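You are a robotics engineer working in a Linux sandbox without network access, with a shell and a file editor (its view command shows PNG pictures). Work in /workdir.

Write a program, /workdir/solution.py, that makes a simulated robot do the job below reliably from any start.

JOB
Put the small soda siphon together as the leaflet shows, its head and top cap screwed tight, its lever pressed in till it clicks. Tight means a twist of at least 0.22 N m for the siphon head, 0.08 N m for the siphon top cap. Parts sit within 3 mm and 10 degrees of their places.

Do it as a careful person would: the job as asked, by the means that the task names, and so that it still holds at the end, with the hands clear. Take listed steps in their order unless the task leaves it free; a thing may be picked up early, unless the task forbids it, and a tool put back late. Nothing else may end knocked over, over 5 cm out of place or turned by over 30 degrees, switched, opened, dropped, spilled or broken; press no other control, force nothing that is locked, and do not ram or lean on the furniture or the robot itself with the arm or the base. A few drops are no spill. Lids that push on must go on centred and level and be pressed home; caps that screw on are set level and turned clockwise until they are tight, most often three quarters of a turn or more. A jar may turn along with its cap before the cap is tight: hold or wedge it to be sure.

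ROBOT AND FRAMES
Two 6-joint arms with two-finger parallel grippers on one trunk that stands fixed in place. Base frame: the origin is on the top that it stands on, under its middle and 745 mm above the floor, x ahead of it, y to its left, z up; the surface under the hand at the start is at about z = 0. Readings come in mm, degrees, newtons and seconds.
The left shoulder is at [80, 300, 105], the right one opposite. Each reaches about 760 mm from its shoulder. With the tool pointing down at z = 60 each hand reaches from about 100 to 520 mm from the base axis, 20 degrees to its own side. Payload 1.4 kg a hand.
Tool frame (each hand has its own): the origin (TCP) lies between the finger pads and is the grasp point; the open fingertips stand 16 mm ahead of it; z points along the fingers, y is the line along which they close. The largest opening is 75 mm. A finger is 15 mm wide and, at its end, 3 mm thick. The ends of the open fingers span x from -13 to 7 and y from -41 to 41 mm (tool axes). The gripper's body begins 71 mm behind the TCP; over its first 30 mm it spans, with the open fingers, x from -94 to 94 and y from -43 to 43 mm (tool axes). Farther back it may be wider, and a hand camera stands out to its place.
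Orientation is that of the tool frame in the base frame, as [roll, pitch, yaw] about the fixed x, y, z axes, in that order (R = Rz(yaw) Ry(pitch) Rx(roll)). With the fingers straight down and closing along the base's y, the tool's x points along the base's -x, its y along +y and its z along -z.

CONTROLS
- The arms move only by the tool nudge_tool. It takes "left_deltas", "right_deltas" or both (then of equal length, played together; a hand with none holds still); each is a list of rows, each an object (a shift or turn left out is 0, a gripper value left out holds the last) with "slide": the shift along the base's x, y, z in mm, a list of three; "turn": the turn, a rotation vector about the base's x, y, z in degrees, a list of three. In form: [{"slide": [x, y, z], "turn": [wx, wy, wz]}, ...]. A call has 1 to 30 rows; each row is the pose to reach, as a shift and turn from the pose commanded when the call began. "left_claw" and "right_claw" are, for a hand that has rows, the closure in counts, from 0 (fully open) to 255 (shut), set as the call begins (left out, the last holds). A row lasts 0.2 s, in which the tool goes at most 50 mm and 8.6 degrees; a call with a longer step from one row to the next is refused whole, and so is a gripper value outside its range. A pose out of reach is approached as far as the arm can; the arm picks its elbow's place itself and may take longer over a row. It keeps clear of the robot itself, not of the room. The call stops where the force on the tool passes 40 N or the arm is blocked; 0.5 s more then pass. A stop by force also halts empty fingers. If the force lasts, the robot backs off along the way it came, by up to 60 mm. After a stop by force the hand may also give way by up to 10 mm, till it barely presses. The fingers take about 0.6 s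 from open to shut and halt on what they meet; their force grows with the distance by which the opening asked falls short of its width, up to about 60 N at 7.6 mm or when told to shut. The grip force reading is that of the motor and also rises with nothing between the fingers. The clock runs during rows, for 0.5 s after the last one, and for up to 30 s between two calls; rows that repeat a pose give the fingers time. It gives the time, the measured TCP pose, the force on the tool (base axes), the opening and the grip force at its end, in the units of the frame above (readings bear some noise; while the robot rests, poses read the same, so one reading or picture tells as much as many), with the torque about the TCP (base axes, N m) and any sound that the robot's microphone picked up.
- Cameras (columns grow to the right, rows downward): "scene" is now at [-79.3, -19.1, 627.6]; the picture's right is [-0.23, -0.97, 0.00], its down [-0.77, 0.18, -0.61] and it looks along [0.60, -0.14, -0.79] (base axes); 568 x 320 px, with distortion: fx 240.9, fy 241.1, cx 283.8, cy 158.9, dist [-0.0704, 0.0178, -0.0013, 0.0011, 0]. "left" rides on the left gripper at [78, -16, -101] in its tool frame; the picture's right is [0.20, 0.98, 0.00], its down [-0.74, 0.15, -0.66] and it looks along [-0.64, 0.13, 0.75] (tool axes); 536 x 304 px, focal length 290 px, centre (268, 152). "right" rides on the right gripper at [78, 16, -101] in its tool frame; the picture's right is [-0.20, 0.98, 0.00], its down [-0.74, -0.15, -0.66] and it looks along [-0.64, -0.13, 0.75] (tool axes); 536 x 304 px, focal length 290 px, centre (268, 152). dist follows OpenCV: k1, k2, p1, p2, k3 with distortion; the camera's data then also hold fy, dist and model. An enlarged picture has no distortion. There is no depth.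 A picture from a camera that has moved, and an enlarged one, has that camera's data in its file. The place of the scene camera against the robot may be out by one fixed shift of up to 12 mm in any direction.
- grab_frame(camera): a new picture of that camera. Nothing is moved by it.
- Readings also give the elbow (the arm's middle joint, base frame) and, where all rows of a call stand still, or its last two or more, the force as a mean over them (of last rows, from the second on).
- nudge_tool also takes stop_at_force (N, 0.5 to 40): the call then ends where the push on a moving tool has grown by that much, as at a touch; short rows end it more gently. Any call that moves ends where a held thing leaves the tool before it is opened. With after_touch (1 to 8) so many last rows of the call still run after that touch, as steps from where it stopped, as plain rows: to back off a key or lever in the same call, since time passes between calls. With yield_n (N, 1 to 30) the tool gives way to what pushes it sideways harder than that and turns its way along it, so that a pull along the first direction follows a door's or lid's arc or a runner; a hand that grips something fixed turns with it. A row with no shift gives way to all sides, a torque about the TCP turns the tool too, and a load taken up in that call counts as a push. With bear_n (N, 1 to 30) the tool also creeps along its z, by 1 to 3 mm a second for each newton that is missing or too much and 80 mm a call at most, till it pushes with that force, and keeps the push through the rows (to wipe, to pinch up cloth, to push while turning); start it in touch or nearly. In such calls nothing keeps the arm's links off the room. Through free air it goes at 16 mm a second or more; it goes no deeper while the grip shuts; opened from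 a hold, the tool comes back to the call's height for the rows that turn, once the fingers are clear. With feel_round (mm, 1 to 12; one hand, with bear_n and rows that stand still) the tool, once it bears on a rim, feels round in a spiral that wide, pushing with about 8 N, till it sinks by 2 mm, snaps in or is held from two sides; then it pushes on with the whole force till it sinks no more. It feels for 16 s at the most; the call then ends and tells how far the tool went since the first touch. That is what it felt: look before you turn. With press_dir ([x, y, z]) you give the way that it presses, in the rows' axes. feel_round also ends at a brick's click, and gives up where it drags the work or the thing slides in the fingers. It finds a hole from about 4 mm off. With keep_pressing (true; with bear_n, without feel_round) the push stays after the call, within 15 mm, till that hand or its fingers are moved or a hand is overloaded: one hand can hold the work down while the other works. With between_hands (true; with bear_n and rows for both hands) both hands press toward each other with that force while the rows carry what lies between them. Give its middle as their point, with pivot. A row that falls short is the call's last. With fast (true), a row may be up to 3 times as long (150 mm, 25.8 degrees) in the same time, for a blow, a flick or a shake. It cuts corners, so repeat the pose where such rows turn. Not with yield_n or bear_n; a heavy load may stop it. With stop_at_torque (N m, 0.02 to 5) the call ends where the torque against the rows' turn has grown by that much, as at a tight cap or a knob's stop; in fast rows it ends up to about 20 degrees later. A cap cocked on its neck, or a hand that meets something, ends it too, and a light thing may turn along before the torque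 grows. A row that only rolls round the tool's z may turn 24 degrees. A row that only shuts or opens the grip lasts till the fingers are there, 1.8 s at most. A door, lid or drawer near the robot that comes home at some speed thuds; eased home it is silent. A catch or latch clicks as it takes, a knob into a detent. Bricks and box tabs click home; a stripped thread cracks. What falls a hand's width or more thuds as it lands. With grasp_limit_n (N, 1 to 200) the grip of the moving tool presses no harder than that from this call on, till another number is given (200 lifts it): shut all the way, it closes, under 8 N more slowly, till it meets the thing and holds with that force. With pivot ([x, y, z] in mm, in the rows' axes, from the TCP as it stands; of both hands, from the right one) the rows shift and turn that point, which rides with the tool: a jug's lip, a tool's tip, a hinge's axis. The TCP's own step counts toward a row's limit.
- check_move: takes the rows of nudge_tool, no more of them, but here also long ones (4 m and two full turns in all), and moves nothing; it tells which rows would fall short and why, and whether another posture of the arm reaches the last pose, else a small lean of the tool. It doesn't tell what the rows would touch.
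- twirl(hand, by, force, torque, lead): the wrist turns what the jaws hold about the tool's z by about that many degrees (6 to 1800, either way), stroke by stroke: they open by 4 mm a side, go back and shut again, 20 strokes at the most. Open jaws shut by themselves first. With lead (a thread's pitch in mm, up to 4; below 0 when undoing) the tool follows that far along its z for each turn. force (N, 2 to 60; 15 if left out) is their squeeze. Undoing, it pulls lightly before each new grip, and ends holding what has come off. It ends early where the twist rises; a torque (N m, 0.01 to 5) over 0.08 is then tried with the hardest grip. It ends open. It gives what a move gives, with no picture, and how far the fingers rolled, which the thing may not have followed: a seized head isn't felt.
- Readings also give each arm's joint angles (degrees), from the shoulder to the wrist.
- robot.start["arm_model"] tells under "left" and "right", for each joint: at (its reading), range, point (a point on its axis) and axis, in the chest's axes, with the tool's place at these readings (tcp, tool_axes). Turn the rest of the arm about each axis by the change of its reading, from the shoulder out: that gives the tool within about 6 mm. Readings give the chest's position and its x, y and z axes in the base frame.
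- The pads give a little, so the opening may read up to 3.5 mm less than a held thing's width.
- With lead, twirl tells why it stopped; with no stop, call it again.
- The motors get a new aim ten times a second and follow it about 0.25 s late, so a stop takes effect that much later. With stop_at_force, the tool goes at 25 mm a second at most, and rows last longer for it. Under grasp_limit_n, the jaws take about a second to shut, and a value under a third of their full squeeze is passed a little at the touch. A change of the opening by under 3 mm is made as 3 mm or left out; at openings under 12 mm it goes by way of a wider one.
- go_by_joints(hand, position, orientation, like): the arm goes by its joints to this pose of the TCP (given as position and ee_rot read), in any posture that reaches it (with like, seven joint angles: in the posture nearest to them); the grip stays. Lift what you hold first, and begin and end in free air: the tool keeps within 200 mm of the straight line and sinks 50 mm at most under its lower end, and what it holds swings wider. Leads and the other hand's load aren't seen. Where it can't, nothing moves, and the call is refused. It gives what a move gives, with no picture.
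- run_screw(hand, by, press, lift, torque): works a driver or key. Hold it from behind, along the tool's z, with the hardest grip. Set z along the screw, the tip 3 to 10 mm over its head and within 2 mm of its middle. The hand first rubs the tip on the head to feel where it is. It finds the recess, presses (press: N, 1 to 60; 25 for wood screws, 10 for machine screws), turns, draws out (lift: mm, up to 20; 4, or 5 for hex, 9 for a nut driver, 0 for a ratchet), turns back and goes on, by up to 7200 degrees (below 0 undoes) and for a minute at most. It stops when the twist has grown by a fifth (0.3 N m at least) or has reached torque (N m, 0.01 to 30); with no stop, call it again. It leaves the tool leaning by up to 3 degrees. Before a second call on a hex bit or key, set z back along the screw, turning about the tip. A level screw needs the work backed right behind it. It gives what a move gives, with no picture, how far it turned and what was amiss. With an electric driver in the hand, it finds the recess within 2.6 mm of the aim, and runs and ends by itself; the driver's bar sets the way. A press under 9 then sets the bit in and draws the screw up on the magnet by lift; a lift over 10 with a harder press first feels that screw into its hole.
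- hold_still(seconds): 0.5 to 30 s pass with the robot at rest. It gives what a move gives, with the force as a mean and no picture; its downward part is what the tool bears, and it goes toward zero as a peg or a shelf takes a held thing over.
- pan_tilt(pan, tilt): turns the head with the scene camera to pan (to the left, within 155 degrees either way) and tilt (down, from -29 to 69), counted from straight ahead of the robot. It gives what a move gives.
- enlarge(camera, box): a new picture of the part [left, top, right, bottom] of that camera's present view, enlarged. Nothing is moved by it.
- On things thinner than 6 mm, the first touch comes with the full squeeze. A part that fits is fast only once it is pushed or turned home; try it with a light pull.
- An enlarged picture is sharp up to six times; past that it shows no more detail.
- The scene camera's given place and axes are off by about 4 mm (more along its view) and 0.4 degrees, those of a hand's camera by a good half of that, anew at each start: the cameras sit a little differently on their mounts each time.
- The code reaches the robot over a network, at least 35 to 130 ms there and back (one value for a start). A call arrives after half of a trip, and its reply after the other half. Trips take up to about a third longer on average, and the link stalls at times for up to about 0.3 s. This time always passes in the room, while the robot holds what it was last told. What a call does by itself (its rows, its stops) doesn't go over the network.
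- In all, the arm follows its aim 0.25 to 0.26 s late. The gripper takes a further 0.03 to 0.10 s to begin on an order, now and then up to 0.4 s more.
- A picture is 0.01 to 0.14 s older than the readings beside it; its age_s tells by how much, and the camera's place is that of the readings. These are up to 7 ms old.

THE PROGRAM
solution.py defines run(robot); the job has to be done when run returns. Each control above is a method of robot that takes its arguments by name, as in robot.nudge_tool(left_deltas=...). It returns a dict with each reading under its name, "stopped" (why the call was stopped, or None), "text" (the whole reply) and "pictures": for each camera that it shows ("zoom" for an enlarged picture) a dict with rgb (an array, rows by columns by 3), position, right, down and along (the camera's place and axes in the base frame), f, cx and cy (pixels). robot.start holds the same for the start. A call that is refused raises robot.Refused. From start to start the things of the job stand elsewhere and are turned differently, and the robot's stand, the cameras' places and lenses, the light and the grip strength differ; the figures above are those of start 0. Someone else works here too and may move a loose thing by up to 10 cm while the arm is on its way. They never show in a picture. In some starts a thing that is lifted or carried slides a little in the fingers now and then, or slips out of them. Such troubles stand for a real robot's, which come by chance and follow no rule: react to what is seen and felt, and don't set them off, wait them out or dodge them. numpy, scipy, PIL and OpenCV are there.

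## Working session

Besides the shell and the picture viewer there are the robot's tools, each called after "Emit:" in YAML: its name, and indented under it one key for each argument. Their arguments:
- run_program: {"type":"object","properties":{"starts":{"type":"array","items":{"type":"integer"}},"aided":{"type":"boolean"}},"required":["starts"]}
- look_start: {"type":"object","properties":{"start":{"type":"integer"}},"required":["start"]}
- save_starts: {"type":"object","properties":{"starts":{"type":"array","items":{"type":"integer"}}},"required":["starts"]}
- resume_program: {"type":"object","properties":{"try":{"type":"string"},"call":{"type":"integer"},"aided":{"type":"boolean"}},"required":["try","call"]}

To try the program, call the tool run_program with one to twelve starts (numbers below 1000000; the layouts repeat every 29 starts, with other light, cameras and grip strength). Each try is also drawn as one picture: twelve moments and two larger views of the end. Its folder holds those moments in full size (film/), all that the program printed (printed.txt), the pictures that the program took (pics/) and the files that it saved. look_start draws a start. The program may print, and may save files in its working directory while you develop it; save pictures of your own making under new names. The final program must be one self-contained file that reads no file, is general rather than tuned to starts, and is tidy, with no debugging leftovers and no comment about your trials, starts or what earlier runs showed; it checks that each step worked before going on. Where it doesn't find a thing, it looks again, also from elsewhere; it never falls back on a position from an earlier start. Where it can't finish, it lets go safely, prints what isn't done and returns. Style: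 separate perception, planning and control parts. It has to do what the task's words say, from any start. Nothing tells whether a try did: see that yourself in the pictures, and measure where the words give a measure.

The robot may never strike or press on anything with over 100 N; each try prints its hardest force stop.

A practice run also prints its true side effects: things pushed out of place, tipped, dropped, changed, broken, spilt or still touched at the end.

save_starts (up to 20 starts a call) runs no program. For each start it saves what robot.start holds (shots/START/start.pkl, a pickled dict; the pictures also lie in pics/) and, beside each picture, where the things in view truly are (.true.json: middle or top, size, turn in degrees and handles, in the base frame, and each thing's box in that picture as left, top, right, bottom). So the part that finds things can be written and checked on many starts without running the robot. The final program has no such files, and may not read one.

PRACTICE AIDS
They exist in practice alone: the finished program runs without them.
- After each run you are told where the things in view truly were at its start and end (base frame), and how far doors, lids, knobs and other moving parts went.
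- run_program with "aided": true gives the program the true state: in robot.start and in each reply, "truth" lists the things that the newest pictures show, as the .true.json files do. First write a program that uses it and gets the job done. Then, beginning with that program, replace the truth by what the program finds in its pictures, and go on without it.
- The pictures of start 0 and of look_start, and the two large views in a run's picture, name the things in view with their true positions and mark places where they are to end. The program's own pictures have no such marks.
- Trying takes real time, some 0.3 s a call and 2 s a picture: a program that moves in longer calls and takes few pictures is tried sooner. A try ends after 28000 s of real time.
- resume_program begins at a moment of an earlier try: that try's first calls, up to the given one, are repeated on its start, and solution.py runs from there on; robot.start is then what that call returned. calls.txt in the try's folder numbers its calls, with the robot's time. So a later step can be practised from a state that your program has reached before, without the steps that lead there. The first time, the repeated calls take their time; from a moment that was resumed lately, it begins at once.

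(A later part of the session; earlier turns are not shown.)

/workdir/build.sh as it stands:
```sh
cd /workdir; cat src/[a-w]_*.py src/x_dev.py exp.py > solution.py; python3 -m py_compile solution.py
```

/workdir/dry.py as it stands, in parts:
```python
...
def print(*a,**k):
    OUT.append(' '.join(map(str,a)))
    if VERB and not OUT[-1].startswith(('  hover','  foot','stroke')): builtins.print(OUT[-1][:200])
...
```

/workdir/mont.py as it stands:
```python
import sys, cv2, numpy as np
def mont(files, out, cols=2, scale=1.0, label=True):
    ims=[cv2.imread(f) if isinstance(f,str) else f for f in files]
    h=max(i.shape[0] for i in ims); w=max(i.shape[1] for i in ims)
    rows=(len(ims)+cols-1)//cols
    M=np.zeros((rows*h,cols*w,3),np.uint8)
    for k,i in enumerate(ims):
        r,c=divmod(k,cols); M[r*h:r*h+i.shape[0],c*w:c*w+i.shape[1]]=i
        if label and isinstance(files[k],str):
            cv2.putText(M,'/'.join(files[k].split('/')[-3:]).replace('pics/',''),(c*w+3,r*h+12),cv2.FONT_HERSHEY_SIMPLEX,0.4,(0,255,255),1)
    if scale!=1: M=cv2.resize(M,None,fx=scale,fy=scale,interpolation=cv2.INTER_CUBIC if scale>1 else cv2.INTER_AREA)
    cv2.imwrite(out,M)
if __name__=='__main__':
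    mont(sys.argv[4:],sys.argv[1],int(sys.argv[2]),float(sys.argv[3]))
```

```bash
cd /workdir && cat src/p_job.py
```

```text
# =====================================================================================
# The job
# =====================================================================================

Step = collections.namedtuple('Step', 'title work')


class Job:
    """The steps of the leaflet. Each starts from what is known of the table, so that it can be tried again."""

    TRIES = 12

    def __init__(self, robot):
        self.mover = Mover(robot)
        self.link, self.world, self.hands = self.mover.link, self.mover.world, self.mover.hands
        self.eyes, self.planner, self.survey = self.mover.eyes, self.mover.planner, Survey(self.mover.eyes)
        self.steps = [Step('look at the table', self.prepare),
                      Step('stand the bottle between the arms', self.site_bottle)]
        for name in ORDER:
            self.steps.append(self.fitting(name))
            if PARTS[name].pitch:
                self.steps.append(Step(f'screw the {name} tight', functools.partial(self.screw, PARTS[name])))
        self.steps.append(Step('take the hands clear', self.clear))

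    def fitting(self, name):
        return Step(f'put the {name} in place', functools.partial(self.fit, self.world.things[name]))

    def run(self):
        troubles, tried, upset = collections.Counter(), collections.defaultdict(list), False
        while self.steps and troubles[self.steps[0].title] < self.TRIES:
            title, work = self.steps[0]
            self.mover.tried = tried[title]
            if not upset: checkpoint(self, title)  # dev
            try:
                if upset:
                    self.recover()
                work()
                self.steps.pop(0)
                upset = False
            except Exception as trouble:
                if not isinstance(trouble, Trouble): import traceback; print(traceback.format_exc())  # dev
                print(f'Trouble: {trouble}')
                troubles[title] += 1
                upset = True
        if self.steps:
                self.clear()
            print('Not done: ' + '; '.join(step.title for step in self.steps))
        else:
            print('The siphon is put together.')

    @contextlib.contextmanager
    def risking(self, names):
        """If the work at the siphon goes wrong meanwhile, go back to make sure of some parts that sit loose there."""
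        try:
            yield
        except Exception:
            self.steps[:0] = map(self.fitting, names)
            raise

    # ---- finding things

    def missing(self):
        held = [hand.load for hand in self.hands.values()]
        return [thing for thing in self.world.things.values()
                if thing.T is None and thing.name not in self.world.fitted and thing not in held]

    def prepare(self):
        self.world.ground.learn(self.eyes.camera('scene'))
        for hand in self.hands.values():
            self.mover.rise(hand)
            if not self.eyes.measure_mount(hand):
                self.eyes.measure_mount(hand)
        for hand in self.hands.values():
            hand.travel([hand.joints, FOLDED])
        self.link.call('pan_tilt', pan=0, tilt=55)
        self.world.ground.learn(self.eyes.picture('scene'))
        self.survey.find('scene', self.missing(), closely=True)
        for hand in self.hands.values():
            self.take_bearings(hand)
            self.mover.rest(hand)
        self.hunt(list(self.world.things.values()))

    def take_bearings(self, hand):
        """Learn where a hand truly is, by looking at standing things from two sides and from a safe distance."""
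        marks = [thing for thing in self.world.loose() if thing.standing and thing.name not in ('tube', 'spring')]
        blind, looks = None, 0
        for least, thing in itertools.product((45, 35), marks):
            point, room = apply(thing.T, thing.shape.middle), 25 if looks else least
            for lookout in self.planner.lookouts(hand, point, (10, 25, 40), (270, 330), room, blind=blind)[:1]:
                self.mover.go(hand, lookout.plan)
                if self.eyes.sight(hand, thing):
                    blind, looks = heading(point - self.eyes.camera(hand.side).eye), looks + 1
                    self.glance_round(hand, [mark for mark in marks if mark is not thing])
            if looks == 2:
                return
        if not looks:
            raise Trouble(f'the {hand.side} hand cannot take its bearings')

    def glance_round(self, hand, marks):
        """Sight the two nearest of some things that a hand's camera shows."""
        seen = 0
        for mark in sorted(marks, key=lambda mark: norm(mark.centre - hand.pose[:3, 3])):
            if seen < 2 and self.eyes.glance(hand, mark):
                seen += 1

    def viewpoints(self):
        """Cameras to search with, each brought into place when its turn comes, and whether to search closely."""
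        coverage = Coverage(self.survey)
        for camera in ('scene',) + SIDES:
            yield camera, False
        coverage.discount('scene')
        for hand in self.hands.values():
            self.mover.rest(hand)
        yield 'scene', True
        coverage.discount('scene')
        postures = [(hand.side, joints) for hand in self.hands.values() if hand.load is None
                    for joints in self.planner.vantages(hand)]
        for side, joints in itertools.islice(iter(lambda: coverage.best_view(postures), None), 16):
            coverage.discount(side, joints)
            self.hands[side].open()
            with contextlib.suppress(Trouble):
                self.mover.go(self.hands[side], joints)
            yield side, False

    def make_sure(self, thing):
        """Take a close look at a thing that has been found only dimly. Tells whether its place is known after that."""
        hand = self.mover.look_down_on(thing, self.hands.values()) if thing.T is not None and thing.dim else None
        if hand is not None:
            if thing.tumbled:
                self.survey.find(hand.side, [thing])
            if not self.eyes.sight(hand, thing):
                thing.lose()
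        return thing.T is not None

    def hunt(self, things):
        """Search for things from more and more places. Gives those that are still missing."""
        things = [thing for thing in things if not self.make_sure(thing)]
        for camera, closely in self.viewpoints() if things else ():
            self.survey.find(camera, things, closely)
            things = [thing for thing in things if not self.make_sure(thing)]
            if not things:
                break
        for thing in things:
            thing.decoys.clear()
        return things

    def check_table(self):
        """Find again whatever has gone from its place."""
        vanished = self.survey.vanished()
        gone = [thing for thing in self.world.loose() if thing.suspect or thing in vanished]
        print('  gone', [thing.name for thing in gone])  # dev
        for thing in gone:
            thing.lose()
        self.hunt([thing for thing in self.missing() if thing in gone])

    def recover(self):
        for hand in self.hands.values():
            hand.relax(keep_weight=True)
            if hand.load is not None:
                with contextlib.suppress(Trouble):
                    self.mover.check_load(hand)
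        self.check_table()

    def need(self, *things):
        for thing in self.hunt([thing for thing in self.missing() if thing in things]):
            raise Trouble(f'the {thing.name} cannot be found')

    def holder_of(self, thing):
        return next((hand for hand in self.hands.values() if hand.load is thing), None)

    # ---- the steps

    def site_bottle(self):
        bottle = self.world.bottle
        self.set_down_loads()
        self.need(bottle)
        site = self.planner.best_site()
        print('site', site, self.planner.site)  # dev
        if norm(site - self.planner.site) > 1:
            self.mover.carry_bottle(site)

    def set_down_loads(self):
        for hand in self.hands.values():
            if hand.load is not None:
                self.mover.lay_down(hand)

    def fit(self, thing):
        self.need(self.world.bottle)
        if thing.name not in self.world.fitted:
            self.put_in(thing)
        self.check_seat(thing)

    def put_in(self, thing):
        if not self.planner.fittable(thing.part):
            self.site_bottle()
            raise Trouble(f'the bottle stood where the {thing.name} cannot be fitted')
        if not self.holder_of(thing):
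            self.set_down_loads()
        self.need(thing)
        hand = self.holder_of(thing) or self.fetch(thing)
        self.check_table()
        self.need(self.world.bottle)
        spins = [self.mover.find_slot()] if thing.name == 'lever' else None
        matings = best_first(option._replace(merit=option.merit - wariness(self.mover.tried, hand, option.plan[1]))
                             for option in self.planner.matings(hand, thing.part, thing.in_hand, spins))
        if top_merit(matings) < -2 or hand.attempts == 2:
            self.set_down_loads()
            self.mover.tried.clear()
            raise Trouble(f'the {thing.name} cannot be fitted as it is held')
        spin, tool = matings[0].plan
        self.mover.tried.append((hand, tool))
        hand.attempts += 1
        mating = Mating(self.mover, hand, spin)
        mating.present()
        with self.risking([name for name in list(self.world.fitted)[-1:] if not PARTS[name].pitch]):
            mating.insert()
        mating.let_go()

    def check_seat(self, thing):
        """Make sure that a part has stayed where it was put: by seeing it there, or else by finding it nowhere else."""
        guess = self.world.bottle.T @ self.world.fitted[thing.name]
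        T = self.mover.find_seated(thing, guess)
        print('seated', thing.name, None if T is None else (T[:3, 3] - guess[:3, 3], np.degrees(T[:2, 2])))  # dev
        if T is None:
            self.world.unfit(thing)
            if not self.hunt([thing]) and thing.dim:
                self.set_down_loads()
                self.hunt([thing])
            if thing.T is not None and not thing.dim:
                raise Trouble(f'the {thing.name} has fallen off the siphon')
            self.world.fit(thing, guess)
        elif T[2, 3] > thing.part.berth + 2.8:
            raise Trouble(f'the {thing.name} sits too high')
        elif thing.part.pitch:
            self.world.fit(thing, T)

    def fetch(self, thing):
        """Pick a part up, after whatever it takes to make that possible. Gives the hand."""
        for _ in range(4):
            if not self.make_handy(thing):
                break
            self.mover.tried.clear()
            self.need(thing)
        spins = [self.face_slot(thing)] if thing.name == 'lever' else None
        return self.mover.pick(thing, lambda: self.planner.picks(thing, spins))[0]

    def make_handy(self, thing):
        """Move a part that lies badly for being picked and fitted. Tells whether it has been moved."""
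        doubt, picks = 3 * len(self.mover.tried), self.planner.picks(thing)
        direct = top_merit(picks) - doubt
        if direct > 30:
            return False
        shifting = top_merit(self.planner.grips(thing, fitting=False)) - doubt
        if max(direct - 10, shifting) < -12 and self.planner.drags(thing):
            self.mover.drag(thing)
            self.make_sure(thing)
        elif top_merit(self.planner.resettings(thing)) > direct + 45:
            self.mover.reset(thing)
        elif not picks:
            self.mover.turn_over(thing)
        else:
            return False
        return True

    def face_slot(self, lever):
        """Turn the siphon, if the lever is then easier to fit. Gives the heading of its slot."""
        slot, turns = self.mover.find_slot(), np.arange(0, 360, 10)
        merits = np.array([top_merit(self.planner.picks(lever, [slot - turn])) for turn in turns])
        steady = ndimage.minimum_filter1d(merits, 3, mode='wrap') - turns / 60
        print('lever merits', merits.round())  # dev
        if merits[0] < steady.max() - 4:
            self.turn_siphon(turns[np.argmax(steady)])
        return self.mover.find_slot()

    def turn_siphon(self, angle):
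        """Turn the whole siphon clockwise by its tight head."""
        head = PARTS['head']
        yaws, hand = max(((self.planner.sweeps(hand, head)[0], hand) for hand in self.hands.values()),
                         key=lambda way: len(way[0]))
        if len(yaws) < 6:
            raise Trouble('no hand can turn the siphon')
        spare = max(0, len(yaws) - 23) // 2
        goal = slot_heading(self.world) - angle
        with Turning(self.mover, hand, head, yaws[spare], yaws[-1 - spare]) as turning:
            for _ in range(10):
                turning.wind_back()
                self.mover.confirm(hand, self.world.bottle)
                left = (slot_heading(self.world) - goal + 20) % 360 - 20
                if left < 5:
                    return
                turning.stroke(min(left, turning.first - turning.last))

    def screw(self, part):
        self.need(self.world.bottle)
        ways = self.planner.screwings(part)
        if not ways:
            self.site_bottle()
            raise Trouble(f'the bottle stood where the {part.name} cannot be screwed on')
        _, hand, (hold, first, last) = ways[0]
        holder, thing = self.mover.partner(hand), self.world.things[part.name]
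        with self.risking([part.name]):
            with self.mover.holding(holder, hold), Turning(self.mover, hand, part, first, last, holder) as turning:
                firm = turning.tighten()
            if part.name == 'head':
                self.mover.find_slot()
            T = self.mover.find_seated(thing, self.world.bottle.T @ self.world.fitted[part.name])
            if T is None:
                raise Trouble(f'the {part.name} cannot be seen on the siphon')
        print('screwed', T[:3, 3], heading(T[:3, 0]))  # dev
        self.world.fit(thing, T)
        if not firm or T[2, 3] > part.seat + 2.2:
            raise Trouble(f'the {part.name} is not tight')
        self.world.fit(thing, pose(rotation=T[:3, :3]))

    def clear(self):
        self.set_down_loads()
        for hand in self.hands.values():
            self.mover.rest(hand)


def run(robot):
    Job(robot).run()
```

```bash
cd /workdir && cat src/f_sight.py; cat src/x_dev.py; cat exp.py
```

```text
# =====================================================================================
# Perception: taking pictures and measuring in them
# =====================================================================================

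def corners_of(balls):
    """Points that span some balls."""
    return (balls[:, None, :3] + balls[:, None, 3:] * np.vstack([np.eye(3), -np.eye(3)])).reshape(-1, 3)


class Eyes:
    """The three cameras. A hand's camera is placed by the calibration and by the look of its own fingers."""

    def __init__(self, link, hands, calibration, world):
        self.link, self.hands, self.calibration, self.world = link, hands, calibration, world
        self.whole = {name: View(picture) for name, picture in link.readings['pictures'].items()}
        self.mounts = {side: inv(link.poses[side]) @ self.whole[side].frame for side in SIDES}
        self.scene_shift, self.scene_marks = np.zeros(3), []

    def measure_mount(self, hand):
        """Find a camera's place on its hand from the open fingers. Tells whether they were seen well."""
        view = View(self.link.call('grab_frame', camera=hand.side)['pictures'][hand.side], self.mounts[hand.side])
        shape = finger_shape(hand.opening, edges=True).around(view.eye)
        fits = [refine([view], shape, pose(start), np.eye(4), stiffness(2.5, 0.2, 0.2), (12, 8, 5, 3, 2, 1.5))
                for start in [(0, 0, 0), (3, 0, 3), (-3, 0, -3), (3, 0, -3), (-3, 0, 3)]]
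        best = max(fits, key=lambda fit: fit.score)
        trace('mount', view, [(shape, best.T)], best)  # dev
        if best.score > 0.7:
            self.mounts[hand.side] = inv(best.T) @ view.frame
        return best.score > 0.7

    def camera(self, name):
        """A camera as it stands now, for working out what it would show."""
        if name in SIDES:
            self.whole[name].frame = self.hands[name].pose @ self.mounts[name]
        return self.whole[name]

    def commands(self, name, point):
        """Whether a camera has a point in view, with no arm in between."""
        camera = self.camera(name)
        arms = [hand.arm_balls(bare=True) for hand in self.hands.values() if hand.side != name]
        return camera.holds(camera.project(point), 8) and not Balls(np.vstack(arms)).hides(point[None], camera.eye)[0]

    def picture(self, name, points=None, margin=0.0):
        """A new view, enlarged to show the points with a margin of so many millimetres."""
        box = None
        if points is not None:
            camera = self.camera(name)
            pixels = camera.project(points)
            scale = camera.scale(np.mean(points, 0))
            half = (pixels.max(0) - pixels.min(0)) / 2 + margin * scale
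            half = camera.size / 2 * np.clip(np.max(2 * half / camera.size), max(scale, 1.0) / 6, 1)
            middle = np.clip((pixels.max(0) + pixels.min(0)) / 2, half, camera.size - half)
            if half[0] < 0.45 * camera.size[0]:
                corners = np.clip(np.r_[middle - half, middle + half], 0, np.tile(camera.size, 2))
                box = [round(float(v), 1) for v in corners]
        reply = self.link.call('enlarge', camera=name, box=box) if box else self.link.call('grab_frame', camera=name)
        view = View(reply['pictures']['zoom' if box else name])
        if name in SIDES:
            view.frame = self.hands[name].pose @ self.mounts[name]
        else:
            view.frame = shifted(view.frame, self.scene_shift)
            self.whole[name] = self.whole[name] if box else view
        view.covers = [(finger_shape(hand.opening), hand.pose)
                       for hand in sorted(self.hands.values(), key=lambda hand: hand.side != name)
                       if hand.side == name or points is not None and norm(hand.pose[:3, 3] - np.mean(points, 0)) < 130]
        return view

    def note(self, thing, T, camera, view):
        """Take down where a search has found a thing."""
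        if camera == 'scene':
            thing.place(T, self.scene_doubt)
            thing.scene_ray = view.eye - self.scene_shift, unit(apply(T, thing.shape.middle) - view.eye)
        else:
            shift, lean = self.calibration.doubt(camera, self.hands[camera].joints)
            thing.place(T, min(25.0, 4 + 2 * shift + math.radians(2 * lean) * norm(T[:3, 3] - view.eye)))
        thing.landmark = None

    @property
    def scene_doubt(self):
        return (18.0, 11.0, 8.0, 6.0)[min(len(self.scene_marks), 3)]

    def _follow_landmarks(self):
        """Bring the landmarks' things, the scene camera's place and the things that only it has seen up to date."""
        H, g = np.eye(3) / 9.0 ** 2, np.zeros(3)
        for (eye, ray), mark, height in self.scene_marks:
            weight = (np.eye(3) - np.outer(ray, ray)) / 3.0 ** 2
            H, g = H + weight, g + weight @ (np.append(self.calibration.landmarks[mark]['place'], height) - eye)
        self.scene_shift = np.linalg.solve(H, g)
        for thing in self.world.loose():
            middle = apply(thing.T, thing.shape.middle)
            if thing.landmark is not None:
                place = self.calibration.landmarks[thing.landmark]['place']
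                thing.T = shifted(thing.T, np.append(place - middle[:2], 0))
            elif thing.scene_ray is not None:
                eye, ray = thing.scene_ray[0] + self.scene_shift, thing.scene_ray[1]
                thing.T = shifted(thing.T, eye + ray * (middle[2] - eye[2]) / ray[2] - middle)
                thing.doubt = self.scene_doubt

    def sight(self, hand, thing, reach=None):
        """Find a thing on the table near where it was, with a hand's camera. Tells whether it was there."""
        slack, tilt = 2.5 * np.array(self.calibration.doubt(hand.side, hand.joints))
        reach = thing.doubt + 4 + slack if reach is None else reach
        shape = self.world.siphon_shape() if thing is self.world.bottle else thing.shape
        balls = self.world.balls_of(thing)
        view = self.picture(hand.side, corners_of(balls[balls[:, 2] > balls[:, 2].max() - 70]), reach)
        if hand.load:
            view.covers.append((hand.load.shape, hand.pose @ hand.load.in_hand))
        steady = thing.standing and thing.name not in ('tube', 'spring')
        middle, turns = apply(thing.T, shape.middle), (0,)
        if thing.doubt > 5 and thing.name == 'spring':
            turns = range(0, 360, 30)
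        elif thing.doubt > 5 and not (thing.body.round and thing.standing):
            turns = (0, -8, 8, -16, 16)
        guesses = [turned(thing.T, rot_z(turn), middle) for turn in turns]
        sight = unit(middle - view.eye)
        lean = min(4.0, 0.8 + tilt) if steady else 0.1 if thing.name == 'tube' and thing.standing else 4.0
        K = stiffness(reach, lean, spin=1 if thing is self.world.bottle else 20,
                      rise=reach if steady or sight[2] > -0.5 else 0.1 + slack / 8)
        if not steady and sight[2] > -0.5:
            K[:3, :3] += np.outer(sight, sight) / (0.3 * thing.doubt) ** 2
        fit = locate([view], shape, guesses, reach, K, tries=8 if thing.name == 'spring' else 4)
        trace('sight ' + thing.name, view, [(shape, fit.T)], fit)  # dev
        if fit.score < (0.33 if thing.name in ('tube', 'spring') and not thing.dim else 0.42):
            return False
        before, ray, mark = hand.pose, thing.scene_ray, None
        if steady:
            fit.covariance[:3, :3] += np.outer(middle - view.eye, middle - view.eye) * 0.006 ** 2
            mark = self.calibration.add(hand.side, hand.joints, fit, shape.middle, thing.landmark)
        T = hand.pose @ inv(before) @ fit.T
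        if steady:
            T = turned(T, align(T[:3, 2], EZ), apply(T, shape.middle))
        if mark is not None or thing is self.world.bottle:
            T = settled(thing.body, T)
        thing.place(T, 1.0)
        if mark is not None and ray is not None and norm(apply(thing.T, shape.middle) - middle) < 30:
            self.scene_marks.append((ray, mark, thing.shape.middle[2]))
        thing.landmark, thing.dim, thing.tumbled = mark, False, False
        self._follow_landmarks()
        return True

    def glance(self, hand, thing):
        """Sight a thing if it lies well within the view of a hand's camera. Tells whether it was seen."""
        camera, middle = self.camera(hand.side), apply(thing.T, thing.shape.middle)
        fingers = Balls(moved_balls(hand.pose, hand.balls()))
        return (40 < camera.depth(middle) < 450 and camera.holds(camera.project(middle), 30)
                and not fingers.hides(middle[None], camera.eye)[0] and self.sight(hand, thing))

    def inspect(self, hand, reach=5.0):
        """Measure how a hand holds its load. Tells whether the load was seen."""
        thing, guess, across = hand.load, hand.pose @ hand.load.in_hand, hand.pose[:3, 1]
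        balls = moved_balls(guess, thing.body.balls)
        near = np.linalg.norm(balls[:, :3] - hand.pose[:3, 3], axis=1) < 75
        view = self.picture(hand.side, corners_of(balls[near]), reach + 2)
        guesses = [turned(hand.pose @ thing.in_hand, rot(across * turn), hand.pose[:3, 3])
                   for turn in ((0, -6, 6) if reach < 8 else range(-36, 37, 6))]
        fit = locate([view], thing.shape, guesses, reach, stiffness(reach, 1.5, 5, across, rise=0.8))
        trace('inspect ' + thing.name, view, [(thing.shape, fit.T)], fit)  # dev
        seen = fit.score > (0.33 if thing.name in ('tube', 'spring') else 0.4)
        if seen:
            print('   in hand change', rotvec(inv(hand.pose) @ fit.T @ inv(thing.in_hand)), apply(inv(hand.pose) @ fit.T, thing.part.grip) - apply(thing.in_hand, thing.part.grip))  # dev
            thing.in_hand = inv(hand.pose) @ fit.T
        return seen

    def aligned(self, name, siphon, points, margin, covers=()):
        """A view of some points, its camera shifted to show the siphon where that is reckoned to be; or None."""
        T, wide = self.world.bottle.T, self.scene_doubt + 3 if name == 'scene' else 4.0 + self.world.bottle.doubt
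        if not self.commands(name, apply(T, siphon.middle - 4 * EZ)):
            return None
        view = self.picture(name, points, max(wide, margin))
        fit = locate([view], siphon, [T], wide, stiffness(wide, 1, 3), covers)
        trace(f'siphon {name}', view, [(siphon, fit.T)], fit)  # dev
        if fit.count < 40 or fit.count * (fit.score - 0.32) < 5:
            return None
        move = apply(T, siphon.middle) - apply(fit.T, siphon.middle)
        view.frame = shifted(view.frame, move)
        if name in SIDES:
            view.covers[0] = view.covers[0][0], shifted(view.covers[0][1], move)
        return view

    def over_siphon(self, name, thing, guess, mouth, reach):
        """An aligned view of a part over the siphon's mouth, or None."""
        siphon, T = self.world.siphon_shape(thing.name), self.world.bottle.T
        low = apply(T, (0, 0, min(mouth, siphon.middle[2] + 3) - 20))
        top = guess[:3, 3] + EZ * max(55 if thing.name == 'tube' else 16, mouth + 12 - guess[2, 3])
        view = self.aligned(name, siphon.around(mouth * EZ), np.array([low, top]), reach, [(thing.shape, guess)])
        if view is not None:
            view.covers.append((siphon, T))
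        return view

    def find_spout(self, cameras):
        """Measure which way the head's spout points. Tells whether the cameras showed that."""
        bottle, head = self.world.bottle, self.world.bottle.T @ self.world.fitted['head']
        siphon = self.world.siphon_shape().around(215 * EZ)
        points = apply(head, np.vstack([50 * CIRCLE + 20 * EZ, 60 * EZ]))
        loads = [(hand.load.shape, hand.pose @ hand.load.in_hand) for hand in self.hands.values() if hand.load]
        views = list(filter(None, (self.aligned(name, siphon, points, 5.0, loads) for name in cameras)))
        for view in views:
            view.covers += loads + [(self.world.siphon_shape('head'), bottle.T)]
        fit = spin_search(views, SHAPES['spout'], head) if views else None
        if fit is not None:
            bottle.T, bottle.oriented = pose(bottle.T[:3, 3], rot_z(heading(fit.T[:3, 0]))), True
        return fit is not None

    def compare(self, thing, views, guess, gate, reach):
        """A part's pose over the siphon, from the first two views that agree on it from different sides; or None."""
        spot = EZ * max(0.0, gate - 12 - guess[2, 3])
        shape, place, earlier = thing.shape.around(spot), apply(guess, spot), []
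        for view in filter(None, views):
            sight = unit(place - view.eye)
            near, far = (locate([view], shape, [guess], span, stiffness(span, 2, 2, sight, rise=1.5))
                         for span in (reach, 12.0))
            fit = far if far.score > near.score + 0.12 else near
            if fit is far: print('   FAR', thing.name, round(near.score, 2), round(far.score, 2), far.position - near.position)  # dev
            trace('single', view, [(shape, fit.T)], fit)  # dev
            if fit.score < 0.3:
                continue
            weight = (np.eye(3) - np.outer(sight, sight)) / 0.3 ** 2
            pull = weight @ (apply(fit.T, spot) - place)
            for first, first_sight, first_weight, first_pull in earlier:
                if norm(cross(sight, first_sight)) > 0.5:
                    move = np.linalg.solve(weight + first_weight + np.diag([reach ** -2, reach ** -2, 1.5 ** -2]),
                                           pull + first_pull)
                    fit = refine([first, view], shape, shifted(guess, move), K=stiffness(1.5, 1.0, 3.0),
                                 reaches=(5, 3, 2, 1.5))
                    scores = [judge([one], shape, fit.T)[0] for one in (first, view)]
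                    print('   compare', apply(fit.T, spot) - place, rotvec(fit.T[:3, :3] @ guess[:3, :3].T), np.array(scores))  # dev
                    if min(scores) > 0.3:
                        return fit.T
            earlier.append((view, sight, weight, pull))
        return None

    def seated(self, thing, cameras, guess):
        """The pose of a part on the siphon's axis at about a guessed height, by the first camera to see it; or None."""
        mouth = min(thing.part.gates[-1], guess[2, 3] + 10) if thing.name != 'tube' else thing.part.gates[0]
        turns = range(0, 360, 30) if thing.name == 'spring' else (0,)
        for name in cameras:
            view = self.over_siphon(name, thing, guess, mouth, 14.0 if thing.name != 'head' else 30.0)
            if view is not None:
                shape = thing.shape.around(EZ * max(0.0, mouth - guess[2, 3]))
                fit = locate([view], shape, [guess @ pose(rotation=rot_z(turn)) for turn in turns], 6.0,
                             stiffness(0.5, 1.5, 10, rise=6))
                trace('seated ' + thing.name, view, [(shape, fit.T)], fit)  # dev
                aside = norm((apply(fit.T, shape.middle) - apply(guess, shape.middle))[:2])
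                if fit.score > 0.4 and aside < 3 and fit.position[2] > thing.part.seat - 3.5:
                    return fit.T
        return None


import pickle, os, builtins
np.set_printoptions(precision=2, suppress=True, linewidth=200)
_f = open('out.txt', 'w')
def print(*a, **k):
    builtins.print(*a, file=_f, flush=True, **k)
os.makedirs('tr', exist_ok=True); _n = [0]
def trace(tag, view, items, fit=None):
    _n[0] += 1; k = 1.5
    im = cv2.resize(view.rgb[..., ::-1], None, fx=k, fy=k, interpolation=cv2.INTER_CUBIC)
    for shape, T in items:
        e = Edges(view, shape, T, spacing=6)
        if len(e):
            for p in e.pixels(T)[0]: cv2.circle(im, tuple(int(v) for v in np.round(((p+.5)*k-.5)*16)), 14, (0,255,0), -1, cv2.LINE_AA, 4)
    text = f'{_n[0]} {tag}' + (f' {fit.score:.2f} n{fit.count:.0f}' if fit else '')
    cv2.putText(im, text, (3, 18), 0, 0.6, (0,255,255), 2); cv2.imwrite(f'tr/{_n[0]:03d}.jpg', im)
    pickle.dump(dict(tag=tag, rgb=view.rgb, frame=view.frame, f=view.f, centre=view.centre, dist=view.dist, poses=[T for _, T in items], covers=[T for _, T in view.covers], fit=fit and (fit.score, fit.T)), open(f'tr/{_n[0]:03d}.pkl', 'wb'))
    print('  #', text, *([fit.position, 'axis', np.degrees(fit.axis[:2])] if fit else []))
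NAMES = {'bottle':'small siphon bottle','seal':'neck seal','tube':'dip tube','head':'siphon head','plunger':'valve plunger','lever':'siphon lever','spring':'valve spring','cap':'siphon top cap'}
def state(hand, tag=''):
    r = hand.link.readings
    print(f'{tag} t{r["clock"]} {hand.side} p', hand.pose[:3,3], 'lag', hand.lag, 'E', hand.effort(twisting=True), 'F', hand.force, 'M', hand.torque, 'w', hand.opening, r[hand.side+'_grip_force'], r['stopped'] if 'stopped' in r else '', {k: v for k, v in r.items() if not k.startswith(('left', 'right', 'chest', 'head pan', 'clock', 'text', 'pictures', 'stopped', 'truth'))})
_calls = [0]; _call = Link.call; _truth = {}
def _counted(self, tool, **a):
    r = _call(self, tool, **a); _calls[0] += 1
    if r.get('heard'): print('  SOUND', _calls[0], r['heard'])
    if r.get('stopped'): print('  STOPPED', _calls[0], r['stopped'])
    for t in r.get('truth') or []:
        o = _truth.get(t['name'])
        if o is None or norm(np.subtract(o['centre'], t['centre'])) > 30: pass
        _truth[t['name']] = t
    return r
Link.call = _counted
class _P(pickle.Pickler):
    def persistent_id(s, o):
        if isinstance(o, type) and globals().get(o.__name__) is o and o.__module__ == Link.__module__: return ('cls', o.__name__)
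        if isinstance(o, Part) and PARTS[o.name] is o: return ('part', o.name)
        if isinstance(o, Body): return ('body', o.name)
        if isinstance(o, Shape):
            for k, v in SHAPES.items():
                if v is o: return ('shape', k)
        if o is s.robot: return ('robot', 0)
class _U(pickle.Unpickler):
    def persistent_load(s, k): return s.robot if k[0] == 'robot' else {'cls': globals(), 'part': PARTS, 'body': BODIES, 'shape': SHAPES}[k[0]][k[1]]
import time; _t0 = time.time()
def checkpoint(job, title):
    m = job.mover; k = 12 - len(job.steps)
    if k and not os.path.exists(f'ck_{k}.pkl'):
        for v in m.eyes.whole.values(): v._tone = {}
        m.link.call('hold_still', seconds=0.5)
        with open(f'ck_{k}.pkl', 'wb') as f:
            p = _P(f); p.robot = m.link.robot; p.dump((m, _calls[0]))
    print(f'===== STEP {k} {title}: call {_calls[0]} clock {m.link.readings["clock"]} real {time.time() - _t0:.0f} cpu {time.process_time():.0f}')
def resume(robot, run, k):
    import glob
    with open(glob.glob(f'/workdir/runs/{run}/ck_{k}.pkl')[0], 'rb') as f:
        u = _U(f); u.robot = robot; m, _calls[0] = u.load()
    real = globals()['Mover']; globals()['Mover'] = lambda robot: m
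    job = Job(robot); globals()['Mover'] = real; job.steps = job.steps[k:]
    return job
_log = open('log.pkl', 'wb'); _send = Hand.send
def _logged(self, aims, **o):
    a0, q0 = self.aim, self.read; r = _send(self, aims, **o)
    pickle.dump(dict(side=self.side, a0=a0, q0=q0, aims=np.array(aims), q=self.read, F=self.force, M=self.torque, load=self.load and self.load.name, stopped=r['stopped'], o=o, w=self.opening, t=r['clock']), _log); _log.flush()
    return r
Hand.send = _logged
DROP = []; Thing.former = None
_travel = Hand.travel
def _dropping(self, corners, speed=36.0):
    if self.load is not None and self.load.name in DROP:
        DROP.remove(self.load.name)
        path = np.vstack([between_joints(a, b, 8.0)[1:] for a, b in zip(corners, corners[1:])])
        rng = np.random.default_rng(int(abs(path.sum()) * 10)); k = int(len(path) * rng.uniform(0.1, 1.0))
        self.follow([self.aim] + list(path[:max(2, k)]), speed); claw = self.claw
        print('DROPPING', self.load.name, (self.pose @ self.load.in_hand)[:3, 3])
        self.set_claw(max(0, round(255 * (1 - (self.opening + 12) / 75)))); self.send([self.aim] * 2); self.set_claw(claw); self.send([self.aim] * 3)
        raise Trouble('dropped on purpose: ' + self.load.name)
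    return _travel(self, corners, speed)
Hand.travel = _dropping
_run = run
def run(robot):
    import traceback
    try: (resume(robot, *RESUME).run if RESUME else lambda: _run(robot))()
    except Exception: print(traceback.format_exc()); builtins.print(traceback.format_exc()[-600:])
    builtins.print('\n'.join(l[:110] for l in open('out.txt').read().split('\n') if l.startswith(('Trouble', 'Not done', 'The siphon', '  STOPPED', 'no click', 'Traceback'))))
RESUME = None
```

```bash
cd /workdir && cat src/m_moves.py; ls runs/087_start165/pics | head -90 | tr '\n' ' '
```

```text
# =====================================================================================
# Control: moving through the room, picking up and putting down
# =====================================================================================

class Mover:
    """The two arms at work among the things. Each of its moves leaves the hands in free air, also where it fails."""

    def __init__(self, robot):
        self.link = Link(robot)
        self.world = World()
        self.calibration = Calibration()
        self.hands = {side: Hand(self.link, self.calibration.models[side]) for side in SIDES}
        self.eyes = Eyes(self.link, self.hands, self.calibration, self.world)
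        self.planner = Planner(self.world, self.hands)
        self.tried, self.held_at = [], None

    def partner(self, hand):
        return self.hands[other(hand.side)]

    @staticmethod
    def rise(hand, height=285.0):
        """Straight up from whatever is between the fingers, leaning no more than the wrist needs."""
        start, lean, poses = hand.pose, 0.0, []
        axis = direction(heading(start[:3, 3] - ARM_BASE[hand.side]) - 90)
        for z in np.arange(start[2, 3] + 5, height, 5.0):
            while True:
                T = pose((*start[:2, 3], z), rot(axis * lean) @ start[:3, :3])
                if joint_margin(hand.side, hand.model.joints_for(T)) > 3 or lean > 60:
                    break
                lean += 0.5
            poses.append(T)
        if poses:
            hand.require(hand.sweep(poses, speed=25.0))

    def drive(self, hand, goal):
        """Take an arm to a posture on a free path, if there is one. Tells whether there was."""
        space = self.planner.space(hand, busy=self.partner(hand).arm_balls())
        gaps = space.gaps(goal)[0]
        for margin in (22.0, 9.0) if gaps[-2] > -3 and gaps.min() > -9 else ():
            path = plan_path(space, hand.joints, goal, margin)
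            if path is not None:
                hand.travel(path)
                return True
        return False

    def go(self, hand, goal):
        """Take an arm to a posture. An idle partner makes way."""
        partner, there = self.partner(hand), hand.arm_balls(goal)
        crowded = (Balls(partner.arm_balls()).distance(there[:, :3]) - there[:, 3]).min() < 55
        if crowded and partner.idle or not self.drive(hand, goal):
            if partner.idle:
                self.rest(partner, there)
            if not self.drive(hand, goal):
                raise Trouble(f'there is no free path for the {hand.side} arm')

    def rest(self, hand, shun=None):
        goal = self.planner.rests(hand, shun)
        if np.abs(goal - hand.joints).max() > 4 and not self.drive(hand, goal):
            raise Trouble(f'the {hand.side} arm cannot get out of the way')

    def confirm(self, hand, thing, reach=None):
        if not self.eyes.sight(hand, thing, reach):
            thing.suspect = True
            raise Trouble(f'the {thing.name} is not where it was')

    def round_siphon(self, height):
        """The cameras that may show the siphon at a height: first all as they stand, then each hand's from lookouts."""
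        yield SIDES + ('scene',)
        point, blind = self.planner.site + EZ * height, None
        for hand in list(self.hands.values()) * 2:
            busy = self.partner(hand).arm_balls()
            lookouts = hand.idle and self.planner.lookouts(hand, point, (25, 35, 45), (190, 220), 12, busy, blind)
            if lookouts:
                hand.open()
                self.go(hand, lookouts[0].plan)
                blind = heading(point - self.eyes.camera(hand.side).eye)
                yield (hand.side,)

    def find_seated(self, thing, guess):
        """The pose of a part that should sit on the siphon, seen from as many lookouts as it takes; or None."""
        poses = (self.eyes.seated(thing, cameras[:2], guess)
                 for cameras in self.round_siphon(max(guess[2, 3], 170) - 5))
        return next((T for T in poses if T is not None), None)

    def find_slot(self):
        """The heading of the slot for the lever. If that is in doubt, it is seen from as many lookouts as it takes."""
        if not self.world.bottle.oriented:
            for hand in self.hands.values():
                if hand.load is not None:
                    self.rest(hand)
            if not any(map(self.eyes.find_spout, self.round_siphon(205))):
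                self.world.bottle.suspect = True
                raise Trouble('the spout cannot be seen')
        return slot_heading(self.world)

    def look_down_on(self, thing, hands):
        """Bring a free hand's camera over a thing, whose known height then tells its distance.
        Gives the hand, or None."""
        point, lookouts = apply(thing.T, thing.shape.middle), []
        for hand in (hand for hand in hands if hand.load is None):
            busy = None if self.partner(hand).idle else self.partner(hand).arm_balls()
            lookouts += self.planner.lookouts(hand, point, (0, 12, 24, 33), (210, 260), 25, busy)
        for _, hand, joints in best_first(lookouts)[:1]:
            hand.open()
            self.go(hand, joints)
            if thing.name == 'tube' and self.world.things['stand'].T is not None:
                self.eyes.glance(hand, self.world.things['stand'])
            return hand
        return None

    def approach(self, thing, choose):
        """Bring a hand before the best of some grasps, and choose anew by what it sees there. Gives hand and grasp."""
        def standoff(option):
            return backed(thing.T @ option.plan.tool, option.plan.part.standoff)

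        hand, earlier = self.look_down_on(thing, [option.hand for option in choose()[:1]]), list(self.tried)
        if hand is not None:
            self.confirm(hand, thing)
        for visit in range(4):
            options = best_first(option._replace(merit=option.merit - wariness(earlier, option.hand, standoff(option)))
                                 for option in choose())
            if not options:
                break
            for option in options if visit else ():
                good = option.hand is hand and option.merit > options[0].merit - 6
                if good and np.all(np.less(gap(hand.pose, standoff(option)), (28, 20))):
                    return hand, option.plan
            _, hand, grasp = options[0]
            print('approach', thing.name, hand.side, len(options), f'merit {options[0].merit:.0f} lean {grasp.lean}', hand.model.joints_for(thing.T @ grasp.tool))  # dev
            self.tried.append((hand, standoff(options[0])))
            hand.open(grasp.part.opening)
            self.go(hand, hand.joints_for(standoff(options[0])))
            self.confirm(hand, thing)
            reach = Balls(moved_balls(thing.T @ grasp.tool, hand.balls()))
            for neighbour in self.world.loose():
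                balls = self.world.balls_of(neighbour)
                if 2 < neighbour.doubt and (reach.distance(balls[:, :3]) - balls[:, 3]).min() < neighbour.doubt + 2:
                    self.eyes.glance(hand, neighbour)
        thing.suspect = thing.dim = thing.dim or not thing.body.vivid
        raise Trouble(f'there is no way to grip the {thing.name}')

    def pick(self, thing, choose):
        """Pick a thing up from the table by one of the grasps that choose offers. Gives the hand and the grasp."""
        hand, grasp = self.approach(thing, choose)
        part = grasp.part
        hand.open(part.opening)
        try:
            hand.line(backed(thing.T @ grasp.tool, part.standoff - 26))
            self.confirm(hand, thing, 5)
            hand.reach(thing.T @ grasp.tool, part.depth, across=0.7, rise=0.7, speed=8)
            state(hand, 'at grasp')  # dev
            self.grip(hand, thing, part)
        except Exception:
            thing.suspect, thing.landmark = True, None
            hand.open(part.opening)
            hand.line(backed(hand.pose, part.standoff))
            raise
        hand.line(shifted(hand.pose, EZ * part.lift), speed=8)
        state(hand, 'lifted')  # dev
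        self.check_load(hand)
        return hand, grasp

    @staticmethod
    def grip(hand, thing, part):
        in_hand = inv(hand.pose) @ thing.T
        if part.name == 'seal':
            hand.pinch(part.width - 3.5)
            in_hand = in_hand @ pose(rotation=rot_z(heading(in_hand[1, :3]) - 90))
            thing.shape = Squashed(thing.body.shape, (hand.opening + 1.8) / part.width)
        elif not part.width - 5 < hand.close(part.squeeze) < part.width + 3:
            state(hand, 'bad grip')  # dev
            raise Trouble(f'the grip on the {thing.name} failed')
        thing.in_hand = shifted(in_hand, -EY * apply(in_hand, part.grip)[1])
        thing.T = thing.landmark = thing.scene_ray = None
        hand.load, hand.width, hand.attempts = thing, hand.opening, 0
        hand.exert(part.weight, apply(thing.in_hand, thing.body.centre))

    def check_load(self, hand):
        """See how a hand holds its load now. If that is gone, the hand opens."""
        thing = hand.load
        seen = hand.holds and (self.eyes.inspect(hand) or self.eyes.inspect(hand, 14.0))
        if not seen:
            self.link.call('hold_still', seconds=1.0)
        if not hand.holds or not seen and thing.name == 'seal':
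            hand.open(thing.part.opening)
            thing.lose()
            raise Trouble(f'the {thing.name} has left the hand')
        return seen

    def put_down(self, hand, part, T):
        """Set the load down at a pose on the table just below. If that is no resting pose, it has to be found anew."""
        thing = hand.load
        self.check_load(hand)
        hand.reach(shifted(T, 5 * EZ) @ inv(thing.in_hand), across=2.0, speed=8)
        hand.line(shifted(T, -2.5 * EZ) @ inv(thing.in_hand), speed=5, keep_lag=True)
        state(hand, 'put down')  # dev
        hand.relax()
        thing.place(settled(thing.body, hand.pose @ thing.in_hand), 4.0)
        thing.shape = thing.body.shape
        hand.open(part.opening)
        hand.line(backed(hand.pose, part.standoff))
        if gap(T, settled(thing.body, T))[1] > 5:
            thing.lose()
        else:
            self.confirm(hand, thing)

    def carry_bottle(self, site):
        hand, grasp = self.pick(self.world.bottle, lambda: self.planner.carries(site))
        if self.partner(hand).idle:
            postures = np.array([hand.joints_for(T @ grasp.tool) for T in grasp.sequel])
            self.rest(self.partner(hand), hand.arm_balls(postures))
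        route = [T @ inv(hand.load.in_hand) for T in grasp.sequel]
        hand.line(route[0])
        poses = [blend(a, b, t) for a, b in zip(route, route[1:]) for t in (0.25, 0.5, 0.75, 1)]
        hand.require(hand.sweep(poses, speed=20, turn=5))
        self.put_down(hand, grasp.part, pose(site, rot_z(heading(grasp.sequel[-1][:3, 0]))))

    def reset(self, thing):
        """Lay a thing down elsewhere, turned so that it can be picked for fitting."""
        hand, grasp = self.pick(thing, lambda: self.planner.resettings(thing))
        tool = grasp.sequel @ grasp.tool
        self.go(hand, hand.joints_for(shifted(tool, EZ * grasp.part.lift)))
        self.put_down(hand, grasp.part, settled(thing.body, tool @ thing.in_hand))

    def turn_over(self, thing):
        hand, grasp = self.pick(thing, lambda: self.planner.turnovers(thing))
        self.lay_down(hand, grasp.part)

    def drag(self, thing):
        """Move a thing over the table with the tips of the shut fingers. It has to be found anew after that."""
        hand, grasp = self.approach(thing, lambda: self.planner.drags(thing))
        start = thing.T @ grasp.tool
        try:
            hand.line(backed(start, 25))
            hand.reach(start, (0, 0, 14), across=1.5, speed=8)
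            hand.line(shifted(start, grasp.sequel), speed=5)
        finally:
            thing.place(shifted(thing.T, 0.9 * (hand.pose - start)[:3, 3] * (1, 1, 0)), 15.0)
            thing.landmark, thing.dim, thing.tumbled = None, True, True
            hand.line(backed(shifted(hand.pose, -0.08 * grasp.sequel), 50))

    def lay_down(self, hand, part=None):
        """Get rid of a hand's load, gently."""
        part = part or hand.load.part
        if self.partner(hand).idle:
            self.rest(self.partner(hand))
        for _, _, T in self.planner.riddances(hand)[:3]:
            if self.drive(hand, hand.joints_for(shifted(T, EZ * part.lift) @ inv(hand.load.in_hand))):
                return self.put_down(hand, part, T)
        raise Trouble(f'there is no place to lay the {part.name} down')

    @contextlib.contextmanager
    def holding(self, hand, hold):
        """Hold the bottle by its body meanwhile."""
        bottle, hold = self.world.bottle, shifted(hold, -self.planner.site)
        hand.open()
        self.go(hand, hand.joints_for(backed(shifted(hold, self.planner.site), 60)))
        self.confirm(hand, bottle)
        try:
            hand.line(backed(shifted(hold, self.planner.site), 45))
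            hand.reach(shifted(hold, self.planner.site), speed=8)
            if abs(hand.close(40) - bottle.part.width + 1) > 5:
                raise Trouble('the grip on the bottle failed')
            hand.relax()
            state(hand, 'holding')  # dev
            bottle.landmark = None
            self.take_hold(hand)
            try:
                yield
            finally:
                hand.relax()
                self.follow_hold(hand)
        finally:
            bottle.landmark, bottle.doubt = None, 4.0
            hand.open()
            hand.line(backed(hand.pose, 60))

    def take_hold(self, hand):
        """Take down which point of a hand that holds the bottle is on the bottle's axis."""
        self.held_at = apply(inv(hand.pose), self.planner.site + EZ * hand.pose[2, 3])

    def follow_hold(self, hand):
        """A holding arm gives way. Take down where it has the bottle now."""
        self.world.bottle.T = pose(apply(hand.pose, self.held_at) * (1, 1, 0), self.world.bottle.T[:3, :3])
000_left.json 000_left.png 000_right.json 000_right.png 000_scene.json 000_scene.png 002_left.json 002_left.png 005_right.json 005_right.png 010_scene.json 010_scene.png 011_scene.json 011_scene.png 012_zoom.json 012_zoom.png 013_zoom.json 013_zoom.png 014_zoom.json 014_zoom.png 015_zoom.json 015_zoom.png 016_zoom.json 016_zoom.png 017_zoom.json 017_zoom.png 018_zoom.json 018_zoom.png 019_zoom.json 019_zoom.png 020_zoom.json 020_zoom.png 023_zoom.json 023_zoom.png 025_zoom.json 025_zoom.png 026_zoom.json 026_zoom.png 030_zoom.json 030_zoom.png 033_zoom.json 033_zoom.png 034_zoom.json 034_zoom.png 038_zoom.json 038_zoom.png 040_zoom.json 040_zoom.png 043_zoom.json 043_zoom.png 050_right.json 050_right.png 054_right.json 054_right.png 061_zoom.json 061_zoom.png 064_zoom.json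 064_zoom.png 067_zoom.json 067_zoom.png 070_zoom.json 070_zoom.png 088_zoom.json 088_zoom.png 089_scene.json 089_scene.png 093_zoom.json 093_zoom.png 094_zoom.json 094_zoom.png 096_zoom.json 096_zoom.png 1000_zoom.json 1000_zoom.png 1001_right.json 1001_right.png 1002_right.json 1002_right.png 1003_zoom.json 1003_zoom.png 1006_scene.json 1006_scene.png 1007_zoom.json 1007_zoom.png 1009_left.json 1009_left.png 100_zoom.json 100_zoom.png 1010_zoom.json 1010_zoom.png 
```

```bash
cd /workdir && python3 - <<'E'
import glob,re
from mont import mont
fs=sorted(glob.glob('runs/087_start165/pics/*.png'),key=lambda f:int(f.split('/')[-1].split('_')[0]))
print(len(fs)); print(' '.join(f.split('/')[-1][:-4] for f in fs[:130]))
mont(fs[5:35],'tmp/a.png',5,0.55)
E
sh build.sh
```

```text
727
000_scene 000_left 000_right 002_left 005_right 010_scene 011_scene 012_zoom 013_zoom 014_zoom 015_zoom 016_zoom 017_zoom 018_zoom 019_zoom 020_zoom 023_zoom 025_zoom 026_zoom 030_zoom 033_zoom 034_zoom 038_zoom 040_zoom 043_zoom 050_right 054_right 061_zoom 064_zoom 067_zoom 070_zoom 088_zoom 089_scene 093_zoom 094_zoom 096_zoom 100_zoom 101_zoom 107_zoom 108_zoom 117_zoom 121_zoom 124_scene 125_scene 126_zoom 128_left 129_zoom 130_zoom 131_zoom 132_left 133_zoom 134_right 135_zoom 139_scene 140_zoom 142_left 143_zoom 144_zoom 145_zoom 148_left 149_left 150_zoom 154_right 155_right 156_zoom 158_left 159_left 163_left 164_zoom 166_right 167_zoom 168_zoom 170_zoom 172_right 173_right 174_zoom 176_right 177_right 178_zoom 179_zoom 182_left 183_zoom 184_zoom 186_right 187_zoom 188_zoom 192_left 193_left 195_right 196_right 197_zoom 201_left 202_left 203_zoom 207_right 208_zoom 213_right 214_right 215_zoom 217_right 218_right 219_right 220_right 224_left 225_left 228_right 229_zoom 232_left 233_zoom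 234_scene 235_zoom 237_left 238_zoom 239_zoom 240_zoom 241_left 242_zoom 243_right 244_zoom 247_scene 248_zoom 250_left 251_zoom 252_zoom 253_zoom 255_left 256_left 260_left 261_left 264_left
```

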